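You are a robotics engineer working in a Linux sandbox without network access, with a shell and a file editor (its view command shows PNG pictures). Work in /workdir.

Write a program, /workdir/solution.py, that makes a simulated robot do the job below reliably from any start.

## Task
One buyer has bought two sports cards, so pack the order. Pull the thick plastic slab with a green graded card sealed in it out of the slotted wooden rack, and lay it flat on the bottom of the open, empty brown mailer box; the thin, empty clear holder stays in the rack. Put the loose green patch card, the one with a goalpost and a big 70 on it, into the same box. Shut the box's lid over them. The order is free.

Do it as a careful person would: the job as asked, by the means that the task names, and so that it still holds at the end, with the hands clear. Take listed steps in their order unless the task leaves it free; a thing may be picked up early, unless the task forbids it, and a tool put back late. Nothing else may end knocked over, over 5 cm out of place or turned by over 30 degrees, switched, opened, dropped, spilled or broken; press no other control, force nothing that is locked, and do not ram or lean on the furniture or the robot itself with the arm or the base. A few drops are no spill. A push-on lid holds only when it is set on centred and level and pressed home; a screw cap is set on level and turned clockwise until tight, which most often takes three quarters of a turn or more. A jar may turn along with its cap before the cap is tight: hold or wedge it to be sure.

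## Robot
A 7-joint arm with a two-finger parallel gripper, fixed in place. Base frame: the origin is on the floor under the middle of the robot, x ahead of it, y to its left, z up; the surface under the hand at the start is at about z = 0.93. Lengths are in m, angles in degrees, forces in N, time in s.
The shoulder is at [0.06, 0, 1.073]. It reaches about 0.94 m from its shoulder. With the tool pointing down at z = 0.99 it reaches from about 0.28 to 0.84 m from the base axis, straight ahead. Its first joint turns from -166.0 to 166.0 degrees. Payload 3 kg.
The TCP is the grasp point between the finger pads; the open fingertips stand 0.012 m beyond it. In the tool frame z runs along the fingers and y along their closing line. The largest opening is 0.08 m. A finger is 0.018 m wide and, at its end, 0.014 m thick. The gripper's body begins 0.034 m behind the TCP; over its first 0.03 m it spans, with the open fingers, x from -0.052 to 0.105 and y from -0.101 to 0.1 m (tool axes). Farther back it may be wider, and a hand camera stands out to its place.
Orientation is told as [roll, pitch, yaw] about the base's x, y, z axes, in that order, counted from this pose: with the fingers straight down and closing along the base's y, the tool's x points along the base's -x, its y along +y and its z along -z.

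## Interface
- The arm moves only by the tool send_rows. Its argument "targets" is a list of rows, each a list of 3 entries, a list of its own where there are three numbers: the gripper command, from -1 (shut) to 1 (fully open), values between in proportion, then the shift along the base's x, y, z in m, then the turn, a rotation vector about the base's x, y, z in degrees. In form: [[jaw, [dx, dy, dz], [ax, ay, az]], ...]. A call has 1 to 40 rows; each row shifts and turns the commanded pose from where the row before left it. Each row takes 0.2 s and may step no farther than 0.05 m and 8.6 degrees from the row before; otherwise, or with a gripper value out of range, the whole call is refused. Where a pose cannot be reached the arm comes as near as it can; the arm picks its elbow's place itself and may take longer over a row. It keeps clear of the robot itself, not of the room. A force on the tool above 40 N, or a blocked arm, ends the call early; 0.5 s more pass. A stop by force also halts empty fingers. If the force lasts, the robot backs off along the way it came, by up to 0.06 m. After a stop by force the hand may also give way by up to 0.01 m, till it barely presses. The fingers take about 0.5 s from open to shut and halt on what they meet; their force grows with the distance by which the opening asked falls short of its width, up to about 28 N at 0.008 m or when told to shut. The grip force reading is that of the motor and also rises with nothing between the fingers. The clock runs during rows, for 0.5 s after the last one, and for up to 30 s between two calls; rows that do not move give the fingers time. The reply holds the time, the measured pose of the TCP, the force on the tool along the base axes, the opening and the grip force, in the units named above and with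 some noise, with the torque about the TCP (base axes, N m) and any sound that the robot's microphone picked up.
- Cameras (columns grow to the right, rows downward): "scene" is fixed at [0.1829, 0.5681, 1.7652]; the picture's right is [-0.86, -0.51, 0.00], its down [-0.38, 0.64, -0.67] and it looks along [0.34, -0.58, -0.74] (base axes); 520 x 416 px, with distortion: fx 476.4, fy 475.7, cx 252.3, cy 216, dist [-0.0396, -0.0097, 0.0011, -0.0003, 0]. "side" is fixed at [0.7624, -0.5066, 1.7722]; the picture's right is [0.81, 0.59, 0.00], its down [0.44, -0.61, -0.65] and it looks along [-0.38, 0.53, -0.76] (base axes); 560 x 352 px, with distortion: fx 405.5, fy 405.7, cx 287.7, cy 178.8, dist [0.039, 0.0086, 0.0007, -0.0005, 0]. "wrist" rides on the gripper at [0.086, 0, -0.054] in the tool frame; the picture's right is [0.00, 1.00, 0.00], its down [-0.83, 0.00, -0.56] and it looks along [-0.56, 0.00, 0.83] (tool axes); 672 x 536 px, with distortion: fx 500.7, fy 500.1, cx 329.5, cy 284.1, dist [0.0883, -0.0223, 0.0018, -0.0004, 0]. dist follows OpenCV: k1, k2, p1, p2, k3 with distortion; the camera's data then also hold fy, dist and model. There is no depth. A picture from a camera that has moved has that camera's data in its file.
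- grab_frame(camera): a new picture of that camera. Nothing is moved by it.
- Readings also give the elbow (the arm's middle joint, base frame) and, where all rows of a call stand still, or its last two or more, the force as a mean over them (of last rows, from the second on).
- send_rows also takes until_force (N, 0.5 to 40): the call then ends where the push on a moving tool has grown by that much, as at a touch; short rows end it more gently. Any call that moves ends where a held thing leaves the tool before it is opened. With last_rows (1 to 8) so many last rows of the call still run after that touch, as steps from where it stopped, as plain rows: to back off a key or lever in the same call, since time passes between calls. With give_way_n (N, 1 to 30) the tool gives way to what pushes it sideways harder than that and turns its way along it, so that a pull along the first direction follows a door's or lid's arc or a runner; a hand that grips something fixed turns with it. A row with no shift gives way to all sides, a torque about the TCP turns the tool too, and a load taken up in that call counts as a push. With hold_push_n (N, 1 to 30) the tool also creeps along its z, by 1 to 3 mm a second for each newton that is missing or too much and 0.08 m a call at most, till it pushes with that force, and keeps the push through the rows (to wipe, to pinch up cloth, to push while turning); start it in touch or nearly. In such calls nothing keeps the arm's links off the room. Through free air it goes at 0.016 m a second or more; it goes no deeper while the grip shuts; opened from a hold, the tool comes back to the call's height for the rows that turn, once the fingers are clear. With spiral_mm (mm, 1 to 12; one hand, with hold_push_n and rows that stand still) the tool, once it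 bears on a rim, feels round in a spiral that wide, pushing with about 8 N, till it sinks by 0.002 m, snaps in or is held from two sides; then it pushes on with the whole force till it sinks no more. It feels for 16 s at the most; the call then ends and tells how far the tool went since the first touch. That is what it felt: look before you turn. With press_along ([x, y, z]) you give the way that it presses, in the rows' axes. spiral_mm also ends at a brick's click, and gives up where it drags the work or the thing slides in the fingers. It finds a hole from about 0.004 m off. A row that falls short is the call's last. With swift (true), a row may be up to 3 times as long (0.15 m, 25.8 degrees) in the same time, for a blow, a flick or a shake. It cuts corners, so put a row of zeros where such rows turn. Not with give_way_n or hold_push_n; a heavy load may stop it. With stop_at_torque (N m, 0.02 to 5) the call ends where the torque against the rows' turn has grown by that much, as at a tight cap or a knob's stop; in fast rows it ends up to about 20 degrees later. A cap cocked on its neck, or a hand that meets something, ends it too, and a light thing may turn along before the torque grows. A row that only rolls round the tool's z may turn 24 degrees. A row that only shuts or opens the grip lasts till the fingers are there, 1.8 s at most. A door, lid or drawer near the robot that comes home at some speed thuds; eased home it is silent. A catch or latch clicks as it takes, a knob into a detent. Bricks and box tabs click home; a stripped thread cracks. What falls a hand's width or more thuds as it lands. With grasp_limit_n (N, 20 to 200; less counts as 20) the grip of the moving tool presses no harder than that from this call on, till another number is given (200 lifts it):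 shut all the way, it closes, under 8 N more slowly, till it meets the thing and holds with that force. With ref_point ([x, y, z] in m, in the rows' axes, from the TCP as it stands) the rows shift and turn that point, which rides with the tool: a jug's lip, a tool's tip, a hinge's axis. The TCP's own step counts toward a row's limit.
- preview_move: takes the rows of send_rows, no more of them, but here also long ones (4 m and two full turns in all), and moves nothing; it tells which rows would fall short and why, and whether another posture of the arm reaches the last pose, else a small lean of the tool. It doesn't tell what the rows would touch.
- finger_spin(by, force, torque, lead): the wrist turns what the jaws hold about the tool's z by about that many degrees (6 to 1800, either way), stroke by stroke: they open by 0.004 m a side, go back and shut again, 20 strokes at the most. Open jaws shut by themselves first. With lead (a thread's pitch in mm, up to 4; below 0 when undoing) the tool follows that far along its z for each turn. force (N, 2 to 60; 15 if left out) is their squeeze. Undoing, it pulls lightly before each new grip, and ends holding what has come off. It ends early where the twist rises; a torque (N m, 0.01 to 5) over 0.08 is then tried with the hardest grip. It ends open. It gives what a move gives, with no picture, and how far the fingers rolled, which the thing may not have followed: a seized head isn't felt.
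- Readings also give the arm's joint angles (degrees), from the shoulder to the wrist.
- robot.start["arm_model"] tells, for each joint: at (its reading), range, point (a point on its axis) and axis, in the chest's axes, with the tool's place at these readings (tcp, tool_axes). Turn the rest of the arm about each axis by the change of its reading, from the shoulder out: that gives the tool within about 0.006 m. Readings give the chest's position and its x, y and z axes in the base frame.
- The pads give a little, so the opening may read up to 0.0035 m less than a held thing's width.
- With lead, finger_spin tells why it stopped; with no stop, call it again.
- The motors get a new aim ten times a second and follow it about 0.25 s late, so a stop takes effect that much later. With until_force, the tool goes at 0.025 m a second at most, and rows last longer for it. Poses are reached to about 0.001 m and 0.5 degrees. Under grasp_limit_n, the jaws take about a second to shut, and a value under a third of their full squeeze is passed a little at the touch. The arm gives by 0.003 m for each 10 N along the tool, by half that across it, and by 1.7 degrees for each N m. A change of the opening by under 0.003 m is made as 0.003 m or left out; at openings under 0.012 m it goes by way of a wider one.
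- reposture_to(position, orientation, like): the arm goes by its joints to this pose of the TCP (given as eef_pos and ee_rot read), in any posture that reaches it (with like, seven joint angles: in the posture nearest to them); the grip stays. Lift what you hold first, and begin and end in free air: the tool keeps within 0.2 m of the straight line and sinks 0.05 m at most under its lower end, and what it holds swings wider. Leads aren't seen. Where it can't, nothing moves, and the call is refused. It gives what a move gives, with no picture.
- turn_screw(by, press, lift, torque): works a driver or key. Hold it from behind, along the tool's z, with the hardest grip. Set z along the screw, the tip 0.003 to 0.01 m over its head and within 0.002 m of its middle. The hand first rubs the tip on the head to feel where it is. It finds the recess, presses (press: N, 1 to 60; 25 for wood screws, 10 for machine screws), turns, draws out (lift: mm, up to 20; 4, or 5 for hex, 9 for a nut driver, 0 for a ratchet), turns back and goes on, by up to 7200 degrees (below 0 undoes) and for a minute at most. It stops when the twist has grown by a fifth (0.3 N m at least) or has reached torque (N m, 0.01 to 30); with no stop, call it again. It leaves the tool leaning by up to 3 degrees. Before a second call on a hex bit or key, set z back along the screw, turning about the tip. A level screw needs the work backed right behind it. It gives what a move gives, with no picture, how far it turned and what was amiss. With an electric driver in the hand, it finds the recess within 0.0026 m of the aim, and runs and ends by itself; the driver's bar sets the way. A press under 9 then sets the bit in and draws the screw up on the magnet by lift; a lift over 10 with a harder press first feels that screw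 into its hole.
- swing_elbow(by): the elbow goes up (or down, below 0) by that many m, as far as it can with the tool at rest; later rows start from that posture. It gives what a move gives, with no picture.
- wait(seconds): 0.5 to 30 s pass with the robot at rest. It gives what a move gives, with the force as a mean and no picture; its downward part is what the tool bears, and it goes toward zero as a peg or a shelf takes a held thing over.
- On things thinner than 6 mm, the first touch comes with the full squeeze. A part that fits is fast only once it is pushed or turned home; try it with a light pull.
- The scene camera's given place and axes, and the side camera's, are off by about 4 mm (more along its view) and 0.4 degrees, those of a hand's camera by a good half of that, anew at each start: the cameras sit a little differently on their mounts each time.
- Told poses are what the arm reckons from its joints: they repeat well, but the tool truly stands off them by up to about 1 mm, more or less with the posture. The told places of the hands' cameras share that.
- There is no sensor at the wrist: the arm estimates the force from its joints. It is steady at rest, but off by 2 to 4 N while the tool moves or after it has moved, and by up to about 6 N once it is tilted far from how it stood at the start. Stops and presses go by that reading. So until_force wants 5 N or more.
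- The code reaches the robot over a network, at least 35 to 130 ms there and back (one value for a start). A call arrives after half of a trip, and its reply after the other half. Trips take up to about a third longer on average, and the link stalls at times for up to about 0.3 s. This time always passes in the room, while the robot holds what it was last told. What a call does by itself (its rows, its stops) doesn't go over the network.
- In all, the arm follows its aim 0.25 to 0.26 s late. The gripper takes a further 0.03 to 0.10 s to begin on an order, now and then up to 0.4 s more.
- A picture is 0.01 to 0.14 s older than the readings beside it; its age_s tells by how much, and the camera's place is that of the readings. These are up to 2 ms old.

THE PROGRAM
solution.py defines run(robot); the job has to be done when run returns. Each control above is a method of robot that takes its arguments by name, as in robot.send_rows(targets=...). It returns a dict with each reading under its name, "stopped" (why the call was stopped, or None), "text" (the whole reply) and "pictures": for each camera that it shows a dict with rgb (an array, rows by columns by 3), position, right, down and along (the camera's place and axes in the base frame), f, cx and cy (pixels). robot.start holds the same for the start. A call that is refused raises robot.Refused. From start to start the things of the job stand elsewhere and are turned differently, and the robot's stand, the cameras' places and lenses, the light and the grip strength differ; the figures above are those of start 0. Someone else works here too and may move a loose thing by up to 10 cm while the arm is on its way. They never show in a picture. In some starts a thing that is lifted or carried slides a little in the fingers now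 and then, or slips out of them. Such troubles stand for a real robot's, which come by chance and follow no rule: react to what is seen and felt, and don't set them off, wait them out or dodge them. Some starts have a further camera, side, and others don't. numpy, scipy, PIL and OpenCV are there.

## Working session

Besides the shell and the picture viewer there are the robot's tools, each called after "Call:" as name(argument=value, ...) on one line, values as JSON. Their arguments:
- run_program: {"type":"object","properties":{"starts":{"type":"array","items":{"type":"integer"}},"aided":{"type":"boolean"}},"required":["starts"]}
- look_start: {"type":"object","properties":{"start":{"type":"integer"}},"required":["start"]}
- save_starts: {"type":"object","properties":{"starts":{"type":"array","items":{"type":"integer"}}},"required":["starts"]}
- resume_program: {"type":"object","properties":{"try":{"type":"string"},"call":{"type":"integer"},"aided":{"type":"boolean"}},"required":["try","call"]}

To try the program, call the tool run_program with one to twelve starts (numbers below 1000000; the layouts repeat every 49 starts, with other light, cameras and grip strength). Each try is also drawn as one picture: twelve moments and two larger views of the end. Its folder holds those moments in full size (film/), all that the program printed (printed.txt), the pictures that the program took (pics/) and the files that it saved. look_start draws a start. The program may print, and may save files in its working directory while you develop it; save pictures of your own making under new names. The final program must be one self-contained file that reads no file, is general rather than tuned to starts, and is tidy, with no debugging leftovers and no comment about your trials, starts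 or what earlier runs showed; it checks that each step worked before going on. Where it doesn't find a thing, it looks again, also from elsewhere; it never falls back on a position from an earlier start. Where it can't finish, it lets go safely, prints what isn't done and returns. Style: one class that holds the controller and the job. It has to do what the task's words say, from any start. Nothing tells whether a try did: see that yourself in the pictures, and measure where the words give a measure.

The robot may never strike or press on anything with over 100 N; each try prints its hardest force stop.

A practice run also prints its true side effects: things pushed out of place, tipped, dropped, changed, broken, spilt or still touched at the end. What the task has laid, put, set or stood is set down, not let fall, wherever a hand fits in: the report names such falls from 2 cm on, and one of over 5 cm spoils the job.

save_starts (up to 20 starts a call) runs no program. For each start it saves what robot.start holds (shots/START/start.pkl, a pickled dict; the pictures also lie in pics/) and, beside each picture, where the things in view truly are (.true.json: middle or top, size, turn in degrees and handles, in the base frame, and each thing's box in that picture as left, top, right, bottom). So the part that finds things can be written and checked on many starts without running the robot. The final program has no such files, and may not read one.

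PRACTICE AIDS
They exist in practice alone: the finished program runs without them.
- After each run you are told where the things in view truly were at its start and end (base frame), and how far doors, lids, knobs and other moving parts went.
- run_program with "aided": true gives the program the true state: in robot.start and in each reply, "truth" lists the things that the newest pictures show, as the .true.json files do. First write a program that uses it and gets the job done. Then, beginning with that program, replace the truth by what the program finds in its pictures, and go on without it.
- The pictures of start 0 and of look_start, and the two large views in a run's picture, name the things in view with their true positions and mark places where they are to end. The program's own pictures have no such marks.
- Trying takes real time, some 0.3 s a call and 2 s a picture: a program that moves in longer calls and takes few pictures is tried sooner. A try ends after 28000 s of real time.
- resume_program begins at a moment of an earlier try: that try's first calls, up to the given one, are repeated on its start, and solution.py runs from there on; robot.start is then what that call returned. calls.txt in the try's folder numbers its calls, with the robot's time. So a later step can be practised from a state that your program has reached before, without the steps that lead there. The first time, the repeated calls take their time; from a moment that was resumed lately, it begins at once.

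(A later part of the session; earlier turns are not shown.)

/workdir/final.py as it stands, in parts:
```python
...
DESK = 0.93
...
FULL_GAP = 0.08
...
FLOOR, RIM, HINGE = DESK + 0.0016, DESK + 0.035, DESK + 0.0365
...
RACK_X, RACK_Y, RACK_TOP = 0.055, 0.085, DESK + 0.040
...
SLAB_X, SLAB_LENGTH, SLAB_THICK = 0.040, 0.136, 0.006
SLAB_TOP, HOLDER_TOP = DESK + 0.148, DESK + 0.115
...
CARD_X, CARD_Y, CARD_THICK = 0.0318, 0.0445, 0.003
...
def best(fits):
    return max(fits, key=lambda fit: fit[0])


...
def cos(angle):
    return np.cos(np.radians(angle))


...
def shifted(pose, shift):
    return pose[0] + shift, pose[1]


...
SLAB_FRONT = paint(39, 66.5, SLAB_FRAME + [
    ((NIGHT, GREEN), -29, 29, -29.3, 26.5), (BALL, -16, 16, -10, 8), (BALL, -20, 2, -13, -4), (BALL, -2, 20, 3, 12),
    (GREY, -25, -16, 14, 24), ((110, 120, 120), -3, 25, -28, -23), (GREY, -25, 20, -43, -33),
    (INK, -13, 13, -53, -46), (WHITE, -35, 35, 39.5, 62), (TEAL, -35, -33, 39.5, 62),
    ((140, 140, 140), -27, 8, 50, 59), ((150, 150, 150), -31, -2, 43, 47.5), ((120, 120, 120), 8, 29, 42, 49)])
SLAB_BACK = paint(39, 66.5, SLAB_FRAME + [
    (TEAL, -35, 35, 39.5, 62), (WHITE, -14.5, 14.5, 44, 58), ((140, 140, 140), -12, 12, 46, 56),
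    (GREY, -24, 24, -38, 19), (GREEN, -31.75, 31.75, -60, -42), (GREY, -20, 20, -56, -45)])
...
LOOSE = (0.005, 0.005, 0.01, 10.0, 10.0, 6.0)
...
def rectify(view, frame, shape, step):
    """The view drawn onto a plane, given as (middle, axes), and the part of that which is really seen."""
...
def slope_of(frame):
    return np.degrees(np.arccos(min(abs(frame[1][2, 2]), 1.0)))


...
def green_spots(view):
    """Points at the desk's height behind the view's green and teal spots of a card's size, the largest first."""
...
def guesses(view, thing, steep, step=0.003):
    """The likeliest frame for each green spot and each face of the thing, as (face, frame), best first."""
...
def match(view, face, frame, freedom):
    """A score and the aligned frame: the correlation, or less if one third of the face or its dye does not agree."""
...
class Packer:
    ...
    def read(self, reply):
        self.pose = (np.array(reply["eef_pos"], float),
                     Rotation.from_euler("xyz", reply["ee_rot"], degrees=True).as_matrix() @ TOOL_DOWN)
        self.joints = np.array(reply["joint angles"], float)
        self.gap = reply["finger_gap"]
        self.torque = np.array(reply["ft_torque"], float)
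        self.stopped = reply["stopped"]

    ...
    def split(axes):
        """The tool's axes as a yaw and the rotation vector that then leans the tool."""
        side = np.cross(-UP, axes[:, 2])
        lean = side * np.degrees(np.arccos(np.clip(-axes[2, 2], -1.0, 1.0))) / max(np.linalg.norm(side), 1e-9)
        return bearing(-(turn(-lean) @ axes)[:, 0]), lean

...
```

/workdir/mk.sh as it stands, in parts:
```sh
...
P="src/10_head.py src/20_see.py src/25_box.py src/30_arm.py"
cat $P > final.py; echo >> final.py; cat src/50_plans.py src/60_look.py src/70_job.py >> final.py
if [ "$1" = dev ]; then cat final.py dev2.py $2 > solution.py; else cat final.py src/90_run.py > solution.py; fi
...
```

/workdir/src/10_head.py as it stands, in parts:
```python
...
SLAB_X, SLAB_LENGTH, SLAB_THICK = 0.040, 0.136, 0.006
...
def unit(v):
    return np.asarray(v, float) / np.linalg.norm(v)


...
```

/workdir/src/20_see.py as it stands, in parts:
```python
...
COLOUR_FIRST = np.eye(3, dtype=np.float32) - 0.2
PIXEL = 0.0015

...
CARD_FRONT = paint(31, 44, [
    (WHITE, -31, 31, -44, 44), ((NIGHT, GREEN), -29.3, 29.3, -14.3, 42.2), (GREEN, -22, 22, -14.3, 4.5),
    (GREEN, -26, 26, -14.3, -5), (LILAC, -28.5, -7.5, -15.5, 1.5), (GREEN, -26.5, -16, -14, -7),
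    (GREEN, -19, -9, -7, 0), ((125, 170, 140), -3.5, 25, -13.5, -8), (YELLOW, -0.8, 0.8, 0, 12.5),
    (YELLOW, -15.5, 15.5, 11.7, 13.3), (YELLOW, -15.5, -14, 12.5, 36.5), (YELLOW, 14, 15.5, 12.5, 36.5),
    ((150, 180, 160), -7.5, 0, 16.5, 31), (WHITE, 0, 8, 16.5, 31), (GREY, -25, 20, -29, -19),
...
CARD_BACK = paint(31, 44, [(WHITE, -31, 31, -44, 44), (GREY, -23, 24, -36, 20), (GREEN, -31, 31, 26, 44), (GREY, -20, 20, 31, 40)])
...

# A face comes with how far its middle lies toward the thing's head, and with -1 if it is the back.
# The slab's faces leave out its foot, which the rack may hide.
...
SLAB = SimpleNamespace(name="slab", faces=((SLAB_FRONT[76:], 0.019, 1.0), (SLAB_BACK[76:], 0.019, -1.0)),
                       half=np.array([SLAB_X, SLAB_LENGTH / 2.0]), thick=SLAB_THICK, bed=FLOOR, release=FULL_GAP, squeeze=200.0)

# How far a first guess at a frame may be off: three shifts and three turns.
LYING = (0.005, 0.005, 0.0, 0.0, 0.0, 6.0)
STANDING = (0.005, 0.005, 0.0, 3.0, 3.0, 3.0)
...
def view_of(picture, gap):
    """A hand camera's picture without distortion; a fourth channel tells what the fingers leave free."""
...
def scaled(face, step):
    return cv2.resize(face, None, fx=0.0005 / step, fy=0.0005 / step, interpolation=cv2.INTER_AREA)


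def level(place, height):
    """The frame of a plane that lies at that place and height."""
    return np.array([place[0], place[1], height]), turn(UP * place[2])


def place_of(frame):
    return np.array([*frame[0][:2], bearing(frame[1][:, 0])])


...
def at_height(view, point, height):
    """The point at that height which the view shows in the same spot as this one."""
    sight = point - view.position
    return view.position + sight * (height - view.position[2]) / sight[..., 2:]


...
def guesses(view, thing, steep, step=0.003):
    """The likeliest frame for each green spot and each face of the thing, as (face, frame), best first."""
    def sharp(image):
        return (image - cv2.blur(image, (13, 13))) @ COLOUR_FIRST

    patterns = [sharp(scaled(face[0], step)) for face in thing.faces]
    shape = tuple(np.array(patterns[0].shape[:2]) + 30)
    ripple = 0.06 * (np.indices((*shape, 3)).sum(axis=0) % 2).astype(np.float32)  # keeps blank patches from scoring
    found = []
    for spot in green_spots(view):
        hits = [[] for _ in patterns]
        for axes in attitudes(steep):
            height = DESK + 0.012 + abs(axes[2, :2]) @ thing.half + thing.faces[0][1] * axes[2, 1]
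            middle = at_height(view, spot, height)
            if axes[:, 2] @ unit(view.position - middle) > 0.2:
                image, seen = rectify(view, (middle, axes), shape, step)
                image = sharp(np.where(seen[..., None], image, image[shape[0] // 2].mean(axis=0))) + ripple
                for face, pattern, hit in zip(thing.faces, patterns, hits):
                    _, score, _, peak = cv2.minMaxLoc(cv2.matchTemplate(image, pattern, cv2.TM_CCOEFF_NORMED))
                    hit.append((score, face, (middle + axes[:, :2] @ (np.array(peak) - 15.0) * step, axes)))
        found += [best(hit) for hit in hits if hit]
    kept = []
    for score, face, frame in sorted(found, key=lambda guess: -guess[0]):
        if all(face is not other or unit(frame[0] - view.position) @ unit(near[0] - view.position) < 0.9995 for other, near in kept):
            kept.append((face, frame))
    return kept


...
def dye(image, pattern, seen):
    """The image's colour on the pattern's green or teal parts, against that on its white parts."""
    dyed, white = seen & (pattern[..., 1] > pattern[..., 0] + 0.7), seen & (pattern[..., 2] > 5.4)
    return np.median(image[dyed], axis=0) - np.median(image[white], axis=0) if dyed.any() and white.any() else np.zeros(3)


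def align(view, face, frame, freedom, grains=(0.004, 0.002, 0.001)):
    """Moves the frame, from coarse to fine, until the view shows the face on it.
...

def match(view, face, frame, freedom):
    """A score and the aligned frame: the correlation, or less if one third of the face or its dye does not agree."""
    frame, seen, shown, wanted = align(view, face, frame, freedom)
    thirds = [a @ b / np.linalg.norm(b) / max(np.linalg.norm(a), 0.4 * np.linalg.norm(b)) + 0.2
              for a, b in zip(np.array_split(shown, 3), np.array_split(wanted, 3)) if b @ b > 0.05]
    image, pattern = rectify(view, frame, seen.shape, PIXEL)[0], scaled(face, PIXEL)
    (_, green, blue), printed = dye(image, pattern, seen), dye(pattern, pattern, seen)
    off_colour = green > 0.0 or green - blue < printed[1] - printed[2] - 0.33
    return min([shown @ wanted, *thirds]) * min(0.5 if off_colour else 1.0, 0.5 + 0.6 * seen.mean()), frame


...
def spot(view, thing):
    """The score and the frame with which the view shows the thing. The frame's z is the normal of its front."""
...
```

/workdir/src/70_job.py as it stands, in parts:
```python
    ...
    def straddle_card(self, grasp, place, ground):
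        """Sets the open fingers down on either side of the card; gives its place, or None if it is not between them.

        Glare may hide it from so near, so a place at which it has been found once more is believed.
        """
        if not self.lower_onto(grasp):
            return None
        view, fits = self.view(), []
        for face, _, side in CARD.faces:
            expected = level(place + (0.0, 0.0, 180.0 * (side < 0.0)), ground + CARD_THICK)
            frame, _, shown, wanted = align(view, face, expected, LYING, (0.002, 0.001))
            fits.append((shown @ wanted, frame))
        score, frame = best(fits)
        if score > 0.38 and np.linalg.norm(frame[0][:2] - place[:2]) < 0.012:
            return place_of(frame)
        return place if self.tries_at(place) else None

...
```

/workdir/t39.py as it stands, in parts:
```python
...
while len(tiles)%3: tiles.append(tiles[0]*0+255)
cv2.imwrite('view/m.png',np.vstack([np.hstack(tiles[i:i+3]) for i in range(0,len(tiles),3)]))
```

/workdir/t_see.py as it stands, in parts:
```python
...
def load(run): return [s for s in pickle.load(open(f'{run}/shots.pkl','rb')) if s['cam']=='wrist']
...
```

```bash
cd /workdir; cat ov.py; cat > t41.py <<'E'
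import sys,pickle,time
exec(''.join(open('src/'+f).read()+'\n' for f in ('10_head.py','20_see.py')))
cv2.setNumThreads(1)
L=pickle.load(open('lean_set.pkl','rb')); cache={}
part=int(sys.argv[1]); 
for i,(f,k,tilt,c,d) in enumerate(L):
    if i%2!=part: continue
    if f not in cache: cache={f:pickle.load(open(f,'rb'))}
    s=cache[f][k]; v=view_of(s,s['gap']); t=time.time(); sc,fr=spot(v,SLAB)
    ang=np.degrees(np.arccos(-unit(np.array(c)-v.position)[2]))
    print('%2d'%i,f.split('/')[1],k,'tilt',tilt,'view %.0f d %.2f'%(ang,d),'sc %.2f'%sc, fr and ('err',np.round((fr[0]-SLAB_THICK/2*fr[1][:,2]*np.sign(fr[1][:,2]@(v.position-fr[0]))-c)*1000).tolist(),'tilt %.0f'%np.degrees(np.arccos(fr[1][2,2]))),flush=True)
E
(python t41.py 0 > o0.txt 2>&1 &); python t41.py 1 > o1.txt 2>&1; sleep 12; cat o0.txt o1.txt | sort -n | sed -e "s/'//g"
```

```text
exec(open('t_see.py').read())
def show(v): return (np.exp(v.image[...,:3])-25).clip(0,255).astype(np.uint8)[:,:,::-1].copy()
def px(v,P): q=(np.asarray(P)-v.position)@v.axes.T@v.matrix.T; return q[...,:2]/q[...,2:]
def overlay(v,place,lid=150.,col=(0,255,0),im=None):
    im=show(v) if im is None else im; mid,half,out,rim=box_edges(lid)
    for a,b in zip(px(v,to_base(place,mid-half*.4)),px(v,to_base(place,mid+half*.4))): cv2.line(im,tuple((a*16).astype(int)),tuple((b*16).astype(int)),col,1,cv2.LINE_AA,4)
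    return im
 0 021_start25 9 tilt 90 view 19 d 0.26 sc 0.00 None
 1 021_start25 11 tilt 90 view 32 d 0.28 sc 0.73 (err, [1.0, 2.0, 3.0], tilt 90)
 2 037_start4 5 tilt 16 view 14 d 0.34 sc 0.66 (err, [2.0, 0.0, -2.0], tilt 19)
 3 037_start4 6 tilt 16 view 16 d 0.34 sc 0.70 (err, [3.0, 0.0, -3.0], tilt 17)
 4 037_start4 7 tilt 16 view 15 d 0.34 sc 0.67 (err, [2.0, 0.0, -3.0], tilt 19)
 5 037_start4 8 tilt 15 view 15 d 0.34 sc 0.72 (err, [2.0, 1.0, -2.0], tilt 18)
 6 037_start4 9 tilt 14 view 13 d 0.34 sc 0.75 (err, [2.0, 0.0, -2.0], tilt 17)
 7 037_start4 10 tilt 16 view 14 d 0.34 sc 0.68 (err, [2.0, 1.0, -1.0], tilt 19)
 8 037_start4 12 tilt 16 view 13 d 0.33 sc 0.62 (err, [3.0, 0.0, -2.0], tilt 20)
 9 037_start4 14 tilt 16 view 13 d 0.33 sc 0.62 (err, [3.0, 0.0, -2.0], tilt 20)
10 037_start4 15 tilt 16 view 12 d 0.31 sc 0.62 (err, [3.0, 0.0, -2.0], tilt 20)
11 037_start4 16 tilt 16 view 12 d 0.31 sc 0.61 (err, [3.0, 1.0, -2.0], tilt 20)
12 037_start4 17 tilt 16 view 29 d 0.31 sc 0.72 (err, [2.0, 1.0, 0.0], tilt 15)
13 037_start7 7 tilt 90 view 16 d 0.36 sc 0.00 None
14 037_start7 8 tilt 90 view 15 d 0.30 sc 0.00 None
15 037_start7 9 tilt 90 view 40 d 0.39 sc 0.00 None
16 037_start7 18 tilt 90 view 30 d 0.33 sc 0.00 None
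17 037_start7 30 tilt 90 view 35 d 0.43 sc 0.00 None
18 043_start12 6 tilt 15 view 13 d 0.33 sc 0.73 (err, [1.0, 1.0, -7.0], tilt 18)
19 043_start23 6 tilt 164 view 14 d 0.33 sc 0.80 (err, [-0.0, 2.0, 4.0], tilt 164)
20 043_start4 6 tilt 17 view 12 d 0.33 sc 0.74 (err, [2.0, 0.0, -2.0], tilt 16)
21 043_start4 7 tilt 90 view 23 d 0.30 sc 0.00 None
22 043_start4 11 tilt 90 view 15 d 0.31 sc 0.00 None
23 043_start4 12 tilt 90 view 19 d 0.33 sc 0.00 None
24 043_start4 13 tilt 90 view 39 d 0.34 sc 0.00 None
25 043_start4 14 tilt 90 view 39 d 0.34 sc 0.60 (err, [-1.0, -2.0, 10.0], tilt 84)
26 043_start4 15 tilt 90 view 30 d 0.32 sc 0.47 (err, [10.0, 6.0, 9.0], tilt 78)
27 044_start23 0 tilt 164 view 14 d 0.33 sc 0.80 (err, [-0.0, 1.0, 5.0], tilt 163)
28 044_start23 1 tilt 164 view 8 d 0.39 sc 0.74 (err, [-3.0, 2.0, -15.0], tilt 161)
29 044_start23 2 tilt 164 view 12 d 0.36 sc 0.72 (err, [-2.0, 3.0, -12.0], tilt 164)
30 044_start23 8 tilt 164 view 12 d 0.36 sc 0.72 (err, [-2.0, 3.0, -12.0], tilt 164)
31 044_start23 9 tilt 164 view 13 d 0.33 sc 0.72 (err, [-2.0, 3.0, -12.0], tilt 166)
32 044_start23 10 tilt 164 view 13 d 0.33 sc 0.79 (err, [0.0, 2.0, 4.0], tilt 165)
33 044_start23 11 tilt 164 view 13 d 0.33 sc 0.79 (err, [-0.0, 2.0, 4.0], tilt 164)
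34 044_start23 13 tilt 164 view 7 d 0.33 sc 0.74 (err, [-2.0, 1.0, -31.0], tilt 164)
35 044_start23 17 tilt 164 view 13 d 0.35 sc 0.71 (err, [-3.0, 3.0, -13.0], tilt 165)
36 044_start23 18 tilt 164 view 16 d 0.34 sc 0.72 (err, [2.0, 3.0, -24.0], tilt 180)
37 044_start23 19 tilt 164 view 16 d 0.34 sc 0.71 (err, [2.0, 3.0, -24.0], tilt 180)
38 045_start4 0 tilt 16 view 14 d 0.34 sc 0.66 (err, [2.0, 0.0, -2.0], tilt 19)
39 045_start4 1 tilt 16 view 9 d 0.39 sc 0.62 (err, [3.0, 1.0, -1.0], tilt 19)
40 045_start4 2 tilt 16 view 12 d 0.37 sc 0.65 (err, [2.0, 0.0, -1.0], tilt 20)
41 045_start4 7 tilt 16 view 12 d 0.37 sc 0.65 (err, [3.0, 0.0, -1.0], tilt 20)
42 045_start4 8 tilt 16 view 12 d 0.31 sc 0.66 (err, [2.0, 0.0, -1.0], tilt 19)
43 045_start4 9 tilt 16 view 8 d 0.33 sc 0.58 (err, [3.0, 0.0, -1.0], tilt 19)
44 045_start4 13 tilt 16 view 5 d 0.35 sc 0.57 (err, [2.0, 0.0, -2.0], tilt 19)
45 045_start4 14 tilt 16 view 11 d 0.31 sc 0.59 (err, [3.0, 0.0, -1.0], tilt 20)
46 045_start4 15 tilt 16 view 23 d 0.31 sc 0.70 (err, [3.0, -0.0, -3.0], tilt 23)
47 045_start4 16 tilt 16 view 7 d 0.33 sc 0.53 (err, [2.0, -1.0, -2.0], tilt 20)
48 045_start4 20 tilt 16 view 3 d 0.34 sc 0.00 None
49 045_start4 21 tilt 16 view 6 d 0.36 sc 0.38 (err, [3.0, -1.0, -4.0], tilt 6)
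50 045_start4 22 tilt 16 view 11 d 0.31 sc 0.44 (err, [2.0, -1.0, -1.0], tilt 14)
51 045_start4 23 tilt 16 view 23 d 0.31 sc 0.62 (err, [3.0, -1.0, -2.0], tilt 19)
52 045_start4 24 tilt 16 view 29 d 0.31 sc 0.66 (err, [2.0, 1.0, 2.0], tilt 45)
53 045_start4 25 tilt 16 view 10 d 0.33 sc 0.00 None
54 045_start4 29 tilt 16 view 3 d 0.35 sc 0.00 None
55 045_start4 30 tilt 16 view 11 d 0.37 sc 0.00 None
56 045_start4 31 tilt 16 view 45 d 0.36 sc 0.58 (err, [1.0, 11.0, 11.0], tilt 13)
57 045_start4 32 tilt 16 view 12 d 0.33 sc 0.00 None
58 045_start4 33 tilt 16 view 45 d 0.36 sc 0.52 (err, [7.0, 3.0, -8.0], tilt 14)
59 045_start4 34 tilt 16 view 12 d 0.31 sc 0.43 (err, [3.0, -0.0, -5.0], tilt 21)
60 045_start4 36 tilt 16 view 15 d 0.27 sc 0.00 None
61 045_start4 42 tilt 16 view 31 d 0.43 sc 0.41 (err, [4.0, 5.0, -10.0], tilt 16)
62 045_start4 57 tilt 16 view 29 d 0.42 sc 0.00 None
63 046_start39 7 tilt 164 view 10 d 0.32 sc 0.71 (err, [2.0, 1.0, -1.0], tilt 164)
64 046_start39 8 tilt 164 view 13 d 0.33 sc 0.72 (err, [1.0, 1.0, -1.0], tilt 163)
```

```bash
cd /workdir; cat > t42.py <<'E'
import sys,pickle,time
exec(''.join(open('src/'+f).read()+'\n' for f in ('10_head.py','20_see.py')))
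L=pickle.load(open('lean_set.pkl','rb')); cache={}; tiles=[]
for i in eval(sys.argv[1]):
    f,k,tilt,c,d=L[i]
    if f not in cache: cache={f:pickle.load(open(f,'rb'))}
    s=cache[f][k]; v=view_of(s,s['gap'])
    q=(np.array(c)-v.position)@v.axes.T@v.matrix.T; u,w=(q[:2]/q[2]).astype(int)
    im=(np.exp(v.image[...,:3])-25).clip(0,255).astype(np.uint8)[:,:,::-1]; im=cv2.copyMakeBorder(im,200,200,200,200,0)
    t=im[w+50:w+350,u+50:u+350].copy(); cv2.putText(t,str(i),(5,20),0,0.7,(0,0,255),2); tiles.append(t)
while len(tiles)%4: tiles.append(tiles[0]*0)
cv2.imwrite('view/m.png',np.vstack([np.hstack(tiles[i:i+4]) for i in range(0,len(tiles),4)]))
E
python t42.py "[19,29,34,36,63,2,44,48,53,56,18,20,15,16,24,26]"
```

```text
(no output)
```

View /workdir/view/m.png

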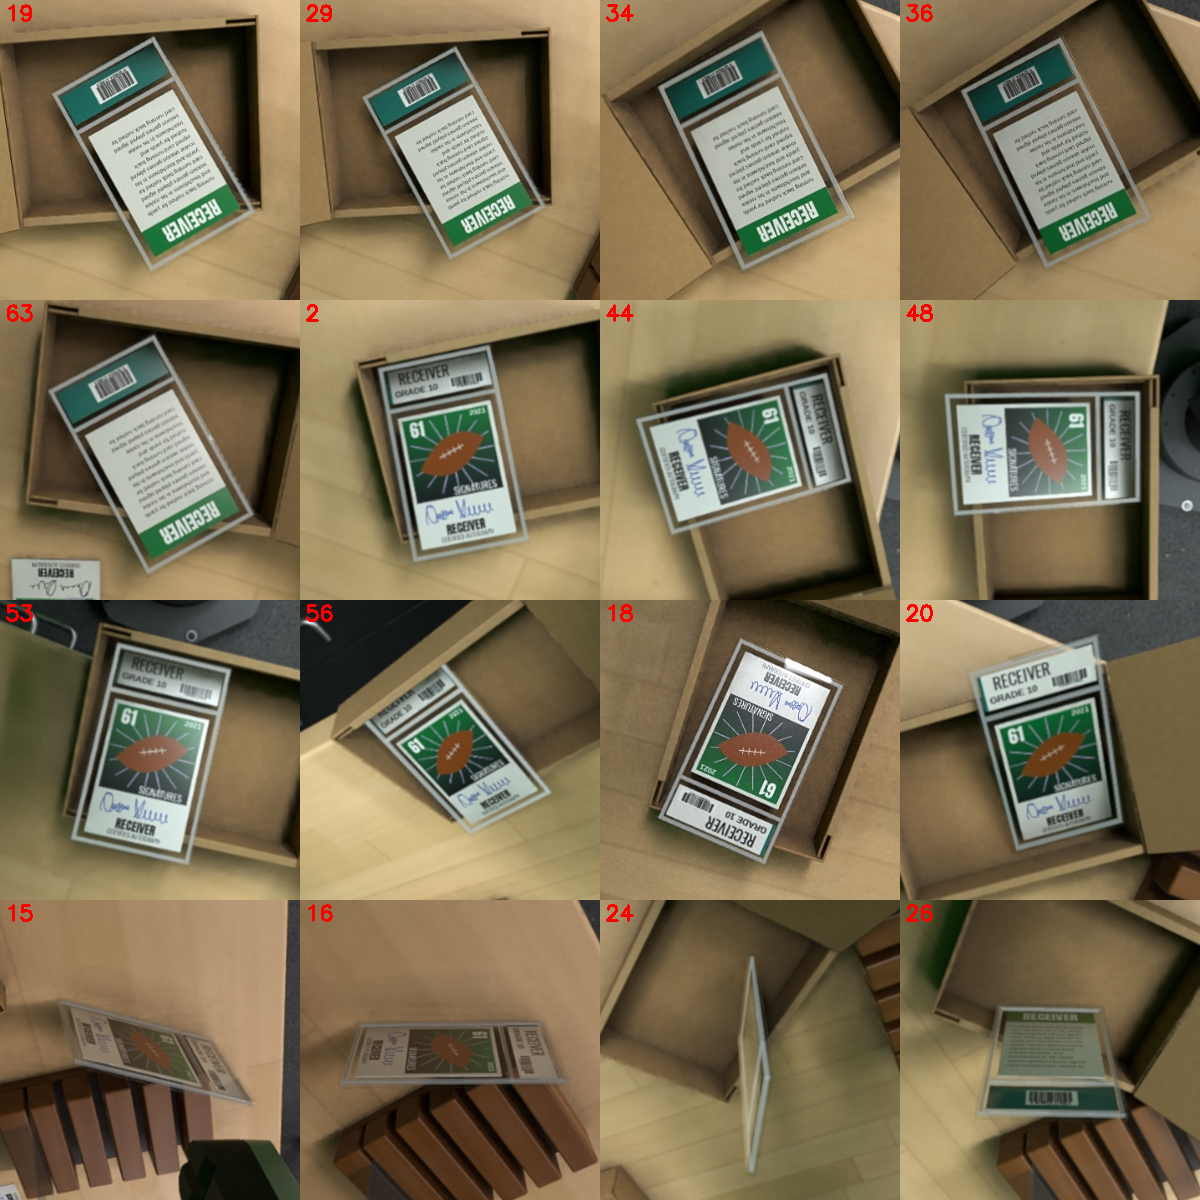

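```bash
cd /workdir; cat > t43.py <<'E'
exec(open('t42.py').read().split("L=pickle")[0])
L=pickle.load(open('lean_set.pkl','rb')); tiles=[]
for i,face in ((19,SLAB_BACK),(63,SLAB_BACK),(20,SLAB_FRONT),(48,SLAB_FRONT),(18,SLAB_FRONT)):
    f,k,tilt,c,d=L[i]; s=pickle.load(open(f,'rb'))[k]; v=view_of(s,s['gap'])
    fits=[]
    for g,(m,a) in guesses(v,SLAB,False)[:3]:
        if g[2]==(1 if face is SLAB_FRONT else -1): fits.append(match(v,face,(m-0.019*a[:,1],a),LOOSE))
    sc,fr=best(fits); print(i,round(sc,2),np.round((fr[0]-c)*1000),tilt,round(slope_of(fr)))
    im=rectify(v,fr,(300,180),0.0005)[0]; pat=np.full((300,180,3),3.3,np.float32); pat[17:283,12:168]=face
    tiles.append(np.vstack([im[::-1],pat[::-1]]))
im=(np.exp(np.hstack(tiles))-25).clip(0,255).astype(np.uint8)[:,:,::-1]
cv2.imwrite('view/m.png',cv2.resize(im,None,fx=1.5,fy=1.5))
E
python t43.py
```

```text
19 0.88 [-1.  1.  4.] 164 14
63 0.8 [ 1.  1. -2.] 164 14
20 0.78 [2. 0. 1.] 17 18
48 0.49 [  2.  -1. -17.] 16 9
18 0.76 [ 1.  1. -5.] 15 15
```

View /workdir/view/m.png

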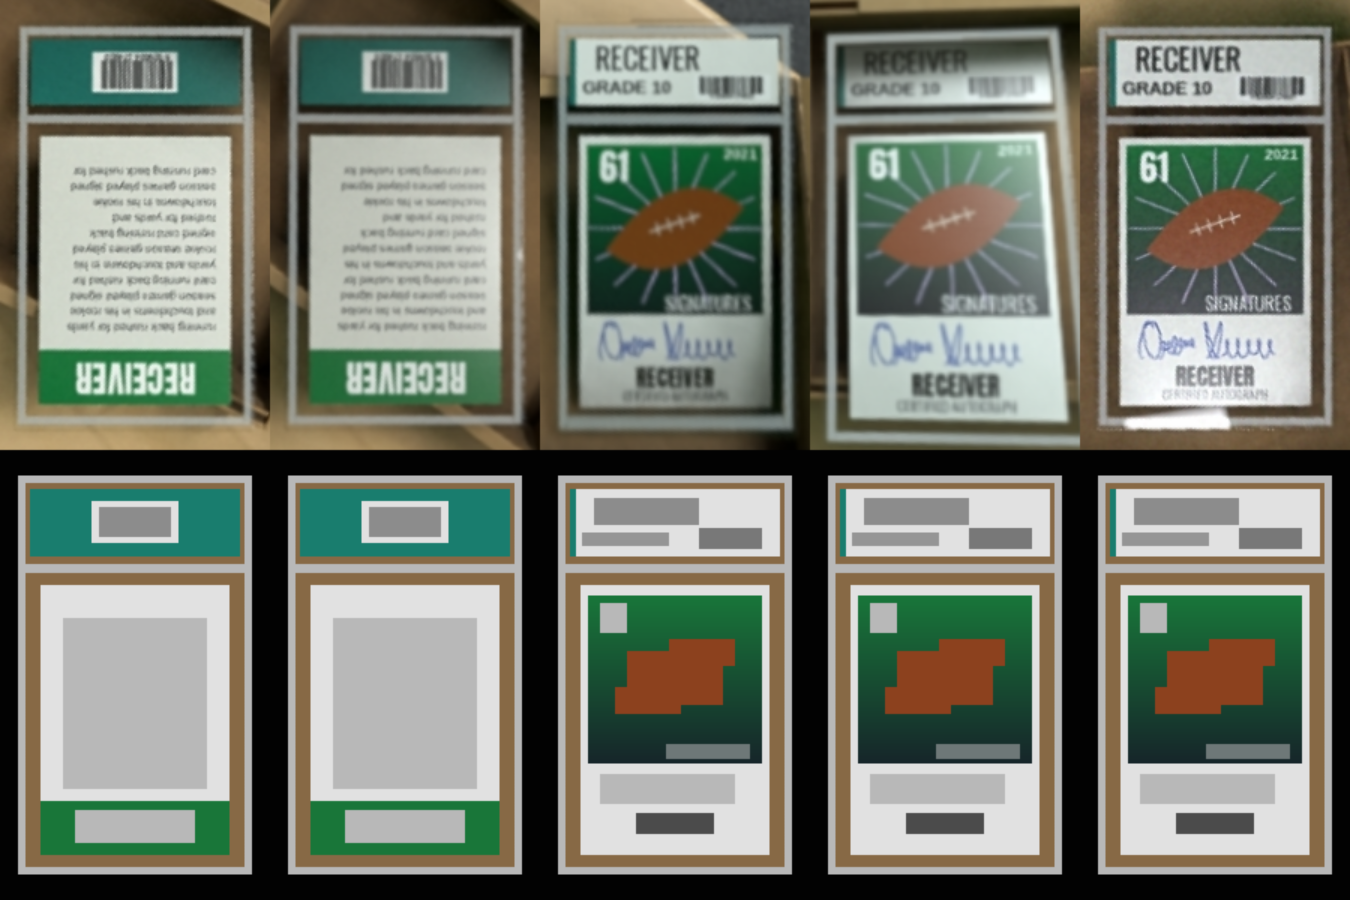

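```bash
cd /workdir; cat > t44.py <<'E'
import sys,pickle,time
exec(''.join(open('src/'+f).read()+'\n' for f in ('10_head.py','20_see.py')).replace("def match(view, face, frame, freedom):","def match(view, face, frame, freedom, grains=(0.004,0.002,0.001)):").replace("align(view, face, frame, freedom)\n","align(view, face, frame, freedom, grains)\n"))
cv2.setNumThreads(1)
L=pickle.load(open('lean_set.pkl','rb')); cache={}
part=int(sys.argv[1]); 
for i,(f,k,tilt,c,d) in enumerate(L):
    if i%2!=part or tilt==90 or i in (3,4,6,7,9,10,30,37,38,41): continue
    if f not in cache: cache={f:pickle.load(open(f,'rb'))}
    s=cache[f][k]; v=view_of(s,s['gap']); out='%2d t%d'%(i,min(tilt,180-tilt))
    G=guesses(v,SLAB,False)[:3]
    for grains in ((0.004,0.002,0.001),(0.002,0.001),(0.002,0.0012,0.0007),(0.0015,0.0008)):
        fits=[match(v,SLAB_FRONT if g[2]>0 else SLAB_BACK,(m-0.019*a[:,1],a),LOOSE,grains) for g,(m,a) in G]
        if not fits: continue
        sc,fr=best(fits); out+=' | %.2f z%+3.0f s%2.0f'%(sc,(fr[0][2]-c[2])*1000,slope_of(fr))
    print(out,flush=True)
E
(python t44.py 0 > o0.txt 2>&1 &); python t44.py 1 > o1.txt 2>&1; sleep 12; cat o0.txt o1.txt | sort -n
```

```text
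 2 t16 | 0.81 z -1 s19 | 0.81 z -1 s18 | 0.75 z -0 s18 | 0.77 z -0 s18
 5 t15 | 0.80 z -0 s17 | 0.80 z -0 s16 | 0.74 z +0 s16 | 0.76 z +0 s16
 8 t16 | 0.79 z -1 s18 | 0.79 z -1 s18 | 0.72 z -0 s18 | 0.75 z -1 s18
11 t16 | 0.79 z -1 s19 | 0.79 z -1 s18 | 0.72 z -0 s18 | 0.75 z -1 s18
12 t16 | 0.80 z +2 s14 | 0.80 z +2 s14 | 0.74 z +2 s14 | 0.76 z +2 s14
18 t15 | 0.76 z -5 s15 | 0.76 z -5 s15 | 0.73 z -5 s15 | 0.74 z -5 s15
19 t16 | 0.88 z +4 s14 | 0.66 z +5 s17 | 0.65 z +4 s20 | 0.63 z +6 s19
20 t17 | 0.78 z +1 s18 | 0.78 z +1 s18 | 0.71 z +1 s18 | 0.74 z +1 s18
27 t16 | 0.88 z +5 s14 | 0.63 z +7 s18 | 0.65 z +4 s20 | 0.60 z +7 s19
28 t16 | 0.85 z +3 s14 | 0.85 z +3 s14 | 0.83 z +3 s14 | 0.84 z +3 s14
29 t16 | 0.87 z +5 s14 | 0.87 z +4 s15 | 0.85 z +4 s15 | 0.66 z +3 s20
31 t16 | 0.88 z +5 s14 | 0.88 z +5 s14 | 0.86 z +5 s15 | 0.87 z +5 s15
32 t16 | 0.87 z +5 s15 | 0.69 z +4 s19 | 0.65 z +4 s21 | 0.66 z +4 s20
33 t16 | 0.87 z +4 s15 | 0.87 z +4 s15 | 0.85 z +4 s15 | 0.86 z +4 s15
34 t16 | 0.90 z +6 s16 | 0.90 z +6 s16 | 0.88 z +6 s16 | 0.89 z +5 s16
35 t16 | 0.24 z -9 s41 | 0.31 z-16 s20 | 0.25 z-18 s27 | 0.28 z-17 s11
36 t16 | 0.90 z +5 s16 | 0.90 z +5 s16 | 0.88 z +5 s16 | 0.89 z +5 s16
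39 t16 | 0.80 z +0 s19 | 0.80 z +0 s18 | 0.74 z +1 s19 | 0.77 z +1 s19
40 t16 | 0.80 z +0 s20 | 0.80 z -0 s16 | 0.74 z +0 s19 | 0.69 z +8 s11
42 t16 | 0.80 z -0 s19 | 0.80 z -0 s19 | 0.74 z +0 s18 | 0.77 z +0 s18
43 t16 | 0.79 z -0 s19 | 0.79 z -0 s16 | 0.73 z +1 s19 | 0.64 z +5 s 8
44 t16 | 0.59 z -5 s18 | 0.59 z -2 s18 | 0.51 z +7 s24 | 0.72 z +0 s18
45 t16 | 0.65 z+12 s19 | 0.65 z+11 s18 | 0.54 z+11 s19 | 0.58 z+11 s19
46 t16 | 0.80 z -1 s17 | 0.80 z -1 s17 | 0.73 z -0 s17 | 0.76 z -0 s16
47 t16 | 0.61 z +0 s15 | 0.61 z +1 s16 | 0.51 z +9 s21 | 0.55 z +6 s19
48 t16 | 0.49 z-17 s 9 | 0.30 z +0 s18 | 0.30 z +1 s18 | 0.31 z +1 s19
49 t16 | 0.56 z -7 s10 | 0.69 z +1 s20 | 0.65 z +1 s20 | 0.67 z +1 s20
50 t16 | 0.67 z -0 s15 | 0.67 z -0 s15 | 0.67 z -0 s19 | 0.68 z -0 s16
51 t16 | 0.78 z -0 s16 | 0.78 z -0 s16 | 0.71 z -0 s16 | 0.74 z -0 s16
52 t16 | 0.79 z -0 s16 | 0.74 z +7 s12 | 0.68 z +6 s12 | 0.58 z+15 s10
53 t16 | 0.31 z -2 s11 | 0.32 z -1 s16 | 0.33 z +0 s19 | 0.33 z -0 s19
54 t16 | 0.21 z+69 s32 | 0.27 z +0 s19 | 0.27 z +1 s19 | 0.27 z +1 s19
55 t16 | 0.22 z +6 s32 | 0.31 z -1 s17 | 0.31 z +0 s20 | 0.32 z -0 s19
56 t16 | 0.79 z+10 s13 | 0.76 z+15 s12 | 0.64 z+15 s12 | 0.58 z+21 s12
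57 t16 | 0.65 z -1 s15 | 0.65 z -1 s14 | 0.65 z -1 s18 | 0.67 z -1 s18
58 t16 | 0.64 z +1 s17 | 0.68 z +2 s15 | 0.65 z +3 s15 | 0.68 z +3 s15
59 t16 | 0.56 z -0 s11 | 0.56 z -1 s11 | 0.61 z -0 s16 | 0.60 z -1 s13
60 t16 | 0.31 z -1 s17 | 0.31 z -1 s17 | 0.32 z -1 s19 | 0.33 z -1 s19
61 t16 | 0.59 z-11 s14 | 0.63 z -4 s16 | 0.61 z -3 s15 | 0.63 z -6 s15
62 t16 | 0.73 z +2 s18 | 0.74 z +1 s18 | 0.70 z +2 s18 | 0.72 z +2 s17
63 t16 | 0.80 z -2 s14 | 0.80 z -2 s14 | 0.78 z -2 s14 | 0.79 z -2 s14
```

```bash
cd /workdir; cat t14.py; cat t_see.py; cat t36.py | head -30
```

```text
exec(open('ov.py').read())
import sys
def visible(v,t):
    u=px(v,t['centre']); return 50<u[0]<620 and 50<u[1]<400 and (np.subtract(t['centre'],v.position)@v.axes[2])>0.15
runs=sorted(glob.glob('runs/02[01]_*'))[int(sys.argv[1])::2]
for run in runs:
    S=[s for s in load(run) if s['tag'] in ('find','find_box','check_box')][:14]; t0=time.time(); o={'slab':[], 'card':[]}; bad={'slab':0,'card':0}
    for s in S:
        v=V(s)
        for k,th in (('slab',SLAB),('card',CARD)):
            t=s['truth'].get(k)
            sc,f=spot(v,th)
            good=f is not None and t is not None and np.linalg.norm(f[0]-t['centre'])<0.025
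            if good: o[k].append('%.0f%s'%(sc*100,'' if abs(np.degrees(np.arccos(min(1,abs(f[1][2,2]))))-min(t['tilt'],180-t['tilt']))<4 and np.linalg.norm(f[0]-t['centre'])<0.008 else '~'))
            else:
                bad[k]=max(bad[k],sc)
                if t is not None and visible(v,t): o[k].append('-%d'%s['n'])
    print(run[5:],' | '.join('%s %s bad %.2f'%(k,' '.join(o[k]),bad[k]) for k in o),'%.1fs'%((time.time()-t0)/len(S)),flush=True)
import glob, time, pickle, sys
exec(open('src/10_head.py').read()+open('src/20_see.py').read()+open('src/25_box.py').read())
cv2.setNumThreads(1)
def load(run): return [s for s in pickle.load(open(f'{run}/shots.pkl','rb')) if s['cam']=='wrist']
def V(s): return view_of(s, s['gap'])
pl=lambda t,k='centre': np.array([*t[k][:2],t['yaw']])
def err(p,t,k='centre',mod=360):
    d=to_own(pl(t,k),(*p[:2],0)); return '(%5.1f %5.1f %5.1f)'%(d[0]*1000,d[1]*1000,(p[2]-t['yaw']+mod/2)%mod-mod/2)
RUNS=sorted(r for r in glob.glob('runs/015_*')+glob.glob('runs/011_*')+glob.glob('runs/010_*') if glob.glob(r+'/shots.pkl'))
exec(open('ov.py').read())
S=[s for s in load('runs/021_start27') if s['tag'] in ('find','find_box','check_box')][:14]
for s in S:
    v=V(s); t=s['truth'].get('card'); t0=time.time()
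    sc,f=spot(v,CARD)
    print(s['n'],s['tag'],t and (t['centre'],t['yaw'],t['tilt']),round(sc,2), f and (np.round(f[0],4), round(bearing(f[1][:,0])), round(f[1][2,2],2)), round(time.time()-t0,1))
    if 0.6<sc<0.7:
        im=show(v); cv2.polylines(im,[px(v,corners_of(CARD,f)[[0,1,3,2]]).astype(np.int32)],True,(0,0,255)); cv2.imwrite('view/a.png',im)
```

```bash
cd /workdir; cp -r src src_old3; python - <<'E'
p='src/20_see.py'; s=open(p).read()
def rep(a,b):
    global s
    assert s.count(a)==1,a
    s=s.replace(a,b)
rep(s[s.index("# A face comes with how far"):s.index("# How far a first guess")],'''# A face comes with -1 if it is the back. Hidden is the length of the foot that the rack may hide.
CARD = SimpleNamespace(name="patch card", faces=((CARD_FRONT, 1.0), (CARD_BACK, -1.0)), hidden=0.0,
                       half=np.array([CARD_X, CARD_Y]), thick=CARD_THICK, bed=FLOOR + SLAB_THICK, release=0.072, squeeze=20.0)
SLAB = SimpleNamespace(name="slab", faces=((SLAB_FRONT, 1.0), (SLAB_BACK, -1.0)), hidden=0.038,
                       half=np.array([SLAB_X, SLAB_LENGTH / 2.0]), thick=SLAB_THICK, bed=FLOOR, release=FULL_GAP, squeeze=200.0)

''')
rep("patterns = [sharp(scaled(face[0], step)) for face in thing.faces]","patterns = [sharp(scaled(face[round(thing.hidden / PRINT):], step)) for face, _ in thing.faces]")
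rep("thing.faces[0][1] * axes[2, 1]","thing.hidden / 2.0 * axes[2, 1]")
rep("hit.append((score, face, (middle + axes[:, :2] @ (np.array(peak) - 15.0) * step, axes)))",
    "offset = (np.array(peak) - 15.0) * step - (0.0, thing.hidden / 2.0)\n                    hit.append((score, face, (middle + axes[:, :2] @ offset, axes)))")
rep("PIXEL = 0.0015","PRINT, PIXEL = 0.0005, 0.0015")
rep("fx=0.0005 / step, fy=0.0005 / step","fx=PRINT / step, fy=PRINT / step")
rep(s[s.index("def match("):],'''def match(view, thing, face, frame, freedom):
    """A score and the aligned frame: the correlation, or less if one third of the face or a card's dye does not agree."""
    hidden = thing.hidden * (frame[1][2, 1] > 0.7)
    face = face[round(hidden / PRINT):]
    frame, seen, shown, wanted = align(view, face, shifted(frame, hidden / 2.0 * frame[1][:, 1]), freedom)
    thirds = [a @ b / np.linalg.norm(b) / max(np.linalg.norm(a), 0.4 * np.linalg.norm(b)) + 0.2
              for a, b in zip(np.array_split(shown, 3), np.array_split(wanted, 3)) if b @ b > 0.05]
    image, pattern = rectify(view, frame, seen.shape, PIXEL)[0], scaled(face, PIXEL)
    (_, green, blue), printed = dye(image, pattern, seen), dye(pattern, pattern, seen)
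    off_colour = green > 0.0 or thing is CARD and green - blue < printed[1] - printed[2] - 0.33
    score = min([shown @ wanted, *thirds]) * min(0.5 if off_colour else 1.0, 0.5 + 0.6 * seen.mean())
    return score, shifted(frame, -hidden / 2.0 * frame[1][:, 1])


def rests(view, thing, frame):
    """The simple ways of resting that are near the frame, each with its freedom: flat on a ground, or upright in the rack."""
    if frame[1][2, 2] > cos(12.0):
        heights = [ground + CARD_THICK for ground in (DESK, thing.bed, RIM, RACK_TOP) if abs(ground - frame[0][2]) < 0.02]
        return [(level((*at_height(view, frame[0], height)[:2], place_of(frame)[2]), height), LYING) for height in heights]
    height = SLAB_TOP - thing.half[1]
    if abs(frame[1][2, 1]) > cos(12.0) and abs(height - frame[0][2]) < 0.015:
        return [((at_height(view, frame[0], height), frame[1]), STANDING)]
    return []


def spot(view, thing):
    """The score and the frame with which the view shows the thing. The frame's z is the normal of its front."""
    fits = [(0.0, None, None)]
    for steep in (False, True):
        for face, frame in guesses(view, thing, steep)[:3] if best(fits)[0] < 0.82 else []:
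            if best(fits)[0] < 0.82:
                fits.append((*match(view, thing, face[0], frame, LOOSE), face))
    score, frame, face = best(fits)
    if score < 0.4:
        return 0.0, None
    score, frame = best([(score - 0.04, frame)] + [match(view, thing, face[0], *rest) for rest in rests(view, thing, frame)])
    return score, (frame[0], frame[1] * (face[1], 1.0, face[1]))
''')
open(p,'w').write(s)
p='src/70_job.py'; s=open(p).read()
rep("for face, _, side in CARD.faces","for face, side in CARD.faces")
open(p,'w').write(s)
E
sed -i 's/-SLAB_THICK\/2\*fr\[1\]\[:,2\]\*np.sign(fr\[1\]\[:,2\]@(v.position-fr\[0\]))//' t41.py
(python t41.py 0 > o0.txt 2>&1 &); python t41.py 1 > o1.txt 2>&1; sleep 12; cat o0.txt o1.txt | sort -n | sed -e "s/'//g" -e 's/\.0\([],]\)/\1/g' | cut -d' ' -f1,2,5- | cut -c1-90
```

```text
 0 tilt 90 view 19 d 0.26 sc 0.00 None
 1 tilt 90 view 32 d 0.28 sc 0.73 (err, [-2, 2, 3], tilt 90)
 2 tilt 16 view 14 d 0.34 sc 0.77 (err, [1, 1, -1], tilt 19)
 3 tilt 16 view 16 d 0.34 sc 0.78 (err, [1, 1, -0], tilt 17)
 4 tilt 16 view 15 d 0.34 sc 0.78 (err, [1, 0, -1], tilt 18)
 5 tilt 15 view 15 d 0.34 sc 0.76 (err, [1, 1, -1], tilt 17)
 6 tilt 14 view 13 d 0.34 sc 0.75 (err, [0, 0, -0], tilt 17)
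 7 tilt 16 view 14 d 0.34 sc 0.78 (err, [1, 1, 0], tilt 18)
 8 tilt 16 view 13 d 0.33 sc 0.75 (err, [2, 0, -1], tilt 16)
 9 tilt 16 view 13 d 0.33 sc 0.74 (err, [2, 0, -1], tilt 15)
10 037_start4 16 view 12 d 0.31 sc 0.74 (err, [1, 1, -1], tilt 19)
11 037_start4 16 view 12 d 0.31 sc 0.75 (err, [1, 1, -1], tilt 20)
12 037_start4 16 view 29 d 0.31 sc 0.76 (err, [1, 1, 1], tilt 15)
13 037_start7 90 view 16 d 0.36 sc 0.00 None
14 037_start7 90 view 15 d 0.30 sc 0.00 None
15 037_start7 90 view 40 d 0.39 sc 0.00 None
16 037_start7 90 view 30 d 0.33 sc 0.00 None
17 037_start7 90 view 35 d 0.43 sc 0.00 None
18 043_start12 15 view 13 d 0.33 sc 0.72 (err, [1, 1, -5], tilt 15)
19 043_start23 164 view 14 d 0.33 sc 0.84 (err, [-1, 1, 4], tilt 166)
20 043_start4 17 view 12 d 0.33 sc 0.74 (err, [2, 0, 1], tilt 18)
21 043_start4 90 view 23 d 0.30 sc 0.00 None
22 043_start4 90 view 15 d 0.31 sc 0.00 None
23 043_start4 90 view 19 d 0.33 sc 0.00 None
24 043_start4 90 view 39 d 0.34 sc 0.00 None
25 043_start4 90 view 39 d 0.34 sc 0.60 (err, [-4, -3, 10], tilt 84)
26 043_start4 90 view 30 d 0.32 sc 0.47 (err, [7, 5, 8], tilt 78)
27 044_start23 164 view 14 d 0.33 sc 0.84 (err, [-1, 1, 5], tilt 166)
28 044_start23 164 view 8 d 0.39 sc 0.81 (err, [-1, 1, 3], tilt 166)
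29 044_start23 164 view 12 d 0.36 sc 0.83 (err, [-1, 1, 5], tilt 166)
30 044_start23 164 view 12 d 0.36 sc 0.83 (err, [-1, 1, 4], tilt 166)
31 044_start23 164 view 13 d 0.33 sc 0.84 (err, [-1, 1, 5], tilt 166)
32 044_start23 164 view 13 d 0.33 sc 0.83 (err, [-0, 1, 5], tilt 165)
33 044_start23 164 view 13 d 0.33 sc 0.83 (err, [-1, 1, 4], tilt 165)
34 044_start23 164 view 7 d 0.33 sc 0.86 (err, [-2, 1, 6], tilt 164)
35 044_start23 164 view 13 d 0.35 sc 0.81 (err, [0, -2, 4], tilt 165)
36 044_start23 164 view 16 d 0.34 sc 0.86 (err, [-1, 2, 5], tilt 164)
37 044_start23 164 view 16 d 0.34 sc 0.86 (err, [-1, 1, 4], tilt 164)
38 045_start4 16 view 14 d 0.34 sc 0.77 (err, [1, 1, -1], tilt 18)
39 045_start4 16 view 9 d 0.39 sc 0.76 (err, [1, 1, 0], tilt 19)
40 045_start4 16 view 12 d 0.37 sc 0.76 (err, [1, 1, 0], tilt 20)
41 045_start4 16 view 12 d 0.37 sc 0.76 (err, [2, 1, -0], tilt 20)
42 045_start4 16 view 12 d 0.31 sc 0.76 (err, [1, 1, -0], tilt 19)
43 045_start4 16 view 8 d 0.33 sc 0.75 (err, [1, 1, 0], tilt 19)
44 045_start4 16 view 5 d 0.35 sc 0.71 (err, [1, 1, 0], tilt 19)
45 045_start4 16 view 11 d 0.31 sc 0.74 (err, [1, 1, -0], tilt 20)
46 045_start4 16 view 23 d 0.31 sc 0.76 (err, [2, 0, -1], tilt 17)
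47 045_start4 16 view 7 d 0.33 sc 0.69 (err, [1, 0, 0], tilt 20)
48 045_start4 16 view 3 d 0.34 sc 0.49 (err, [1, -1, -19], tilt 0)
49 045_start4 16 view 6 d 0.36 sc 0.65 (err, [1, 0, -0], tilt 20)
50 045_start4 16 view 11 d 0.31 sc 0.63 (err, [1, 0, -0], tilt 15)
51 045_start4 16 view 23 d 0.31 sc 0.74 (err, [2, -0, -0], tilt 16)
52 045_start4 16 view 29 d 0.31 sc 0.75 (err, [1, -1, -0], tilt 16)
53 045_start4 16 view 10 d 0.33 sc 0.62 (err, [2, 1, -1], tilt 17)
54 045_start4 16 view 3 d 0.35 sc 0.00 None
55 045_start4 16 view 11 d 0.37 sc 0.57 (err, [2, 1, -1], tilt 15)
56 045_start4 16 view 45 d 0.36 sc 0.76 (err, [1, 6, 7], tilt 13)
57 045_start4 16 view 12 d 0.33 sc 0.65 (err, [2, 1, -2], tilt 21)
58 045_start4 16 view 45 d 0.36 sc 0.64 (err, [2, 1, -1], tilt 16)
59 045_start4 16 view 12 d 0.31 sc 0.52 (err, [2, 0, -0], tilt 11)
60 045_start4 16 view 15 d 0.27 sc 0.57 (err, [2, 0, -1], tilt 17)
61 045_start4 16 view 31 d 0.43 sc 0.55 (err, [4, 8, -11], tilt 14)
62 045_start4 16 view 29 d 0.42 sc 0.69 (err, [2, 1, 2], tilt 18)
63 046_start39 164 view 10 d 0.32 sc 0.76 (err, [1, 1, -2], tilt 166)
```

```bash
cd /workdir; cat > t45.py <<'E'
exec(open('t42.py').read().split("L=pickle")[0])
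L=pickle.load(open('lean_set.pkl','rb'))
for i in (15,16,17,25,26):
    f,k,tilt,c,d=L[i]; s=pickle.load(open(f,'rb'))[k]; v=view_of(s,s['gap'])
    print(i,'true',c,s['truth']['slab']['yaw'],'on desk',np.round(at_height(v,np.array(c),DESK),3),'spots',[np.round(x[:2],3).tolist() for x in green_spots(v)])
    for g,fr in guesses(v,SLAB,True)[:3]:
        sc,f2=match(v,SLAB,g[0],fr,LOOSE)
        print('   ',g[1],np.round(fr[0],3),round(slope_of(fr)),'->%.2f'%sc,np.round(f2[0],3),round(slope_of(f2)),'facing %.2f'%(f2[1][:,2]@unit(v.position-f2[0])))
E
python t45.py
```

```text
15 true [0.456, 0.311, 0.97] -68.0 on desk [0.449 0.344 0.93 ] spots [[0.665, 0.569]]
    1.0 [0.652 0.484 0.964] 30 ->0.26 [0.632 0.441 1.   ] 28 facing 0.29
    -1.0 [0.649 0.47  1.007] 90 ->0.12 [0.693 0.549 0.941] 79 facing 0.71
16 true [0.456, 0.311, 0.97] -68.0 on desk [0.468 0.331 0.93 ] spots []
17 true [0.456, 0.311, 0.97] -68.0 on desk [0.483 0.304 0.93 ] spots [[0.305, -0.029], [0.284, 0.053], [0.267, 0.132], [0.485, -0.118]]
    1.0 [ 0.448 -0.077  0.97 ] 52 ->0.00 [ 0.448 -0.077  0.97 ] 52 facing 0.49
    1.0 [0.362 0.006 0.994] 30 ->0.00 [0.362 0.006 0.994] 30 facing 0.91
    1.0 [0.289 0.15  0.964] 30 ->0.17 [0.268 0.227 1.076] 38 facing 0.46
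25 true [0.455, -0.164, 1.0] 106.0 on desk [ 0.507 -0.141  0.93 ] spots [[0.57, -0.114], [0.407, -0.245], [0.478, -0.184]]
    -1.0 [ 0.477 -0.152  0.977] 90 ->0.63 [ 0.453 -0.165  1.007] 86 facing 0.57
    -1.0 [ 0.424 -0.173  1.019] 52 ->0.32 [ 0.477 -0.147  0.957] 41 facing 0.95
    1.0 [ 0.536 -0.152  0.968] 30 ->0.22 [ 0.484 -0.166  1.023] 33 facing 0.21
26 true [0.455, -0.164, 1.0] 106.0 on desk [ 0.493 -0.152  0.93 ] spots [[0.406, -0.246], [0.537, -0.129], [0.793, -0.056]]
    -1.0 [ 0.472 -0.156  0.977] 90 ->0.51 [ 0.462 -0.159  1.008] 78 facing 0.33
    -1.0 [ 0.384 -0.198  0.957] 72 ->0.00 [ 0.384 -0.198  0.957] 72 facing 0.53
    1.0 [ 0.42  -0.232  0.976] 30 ->0.20 [ 0.388 -0.218  1.084] 29 facing 0.60
```

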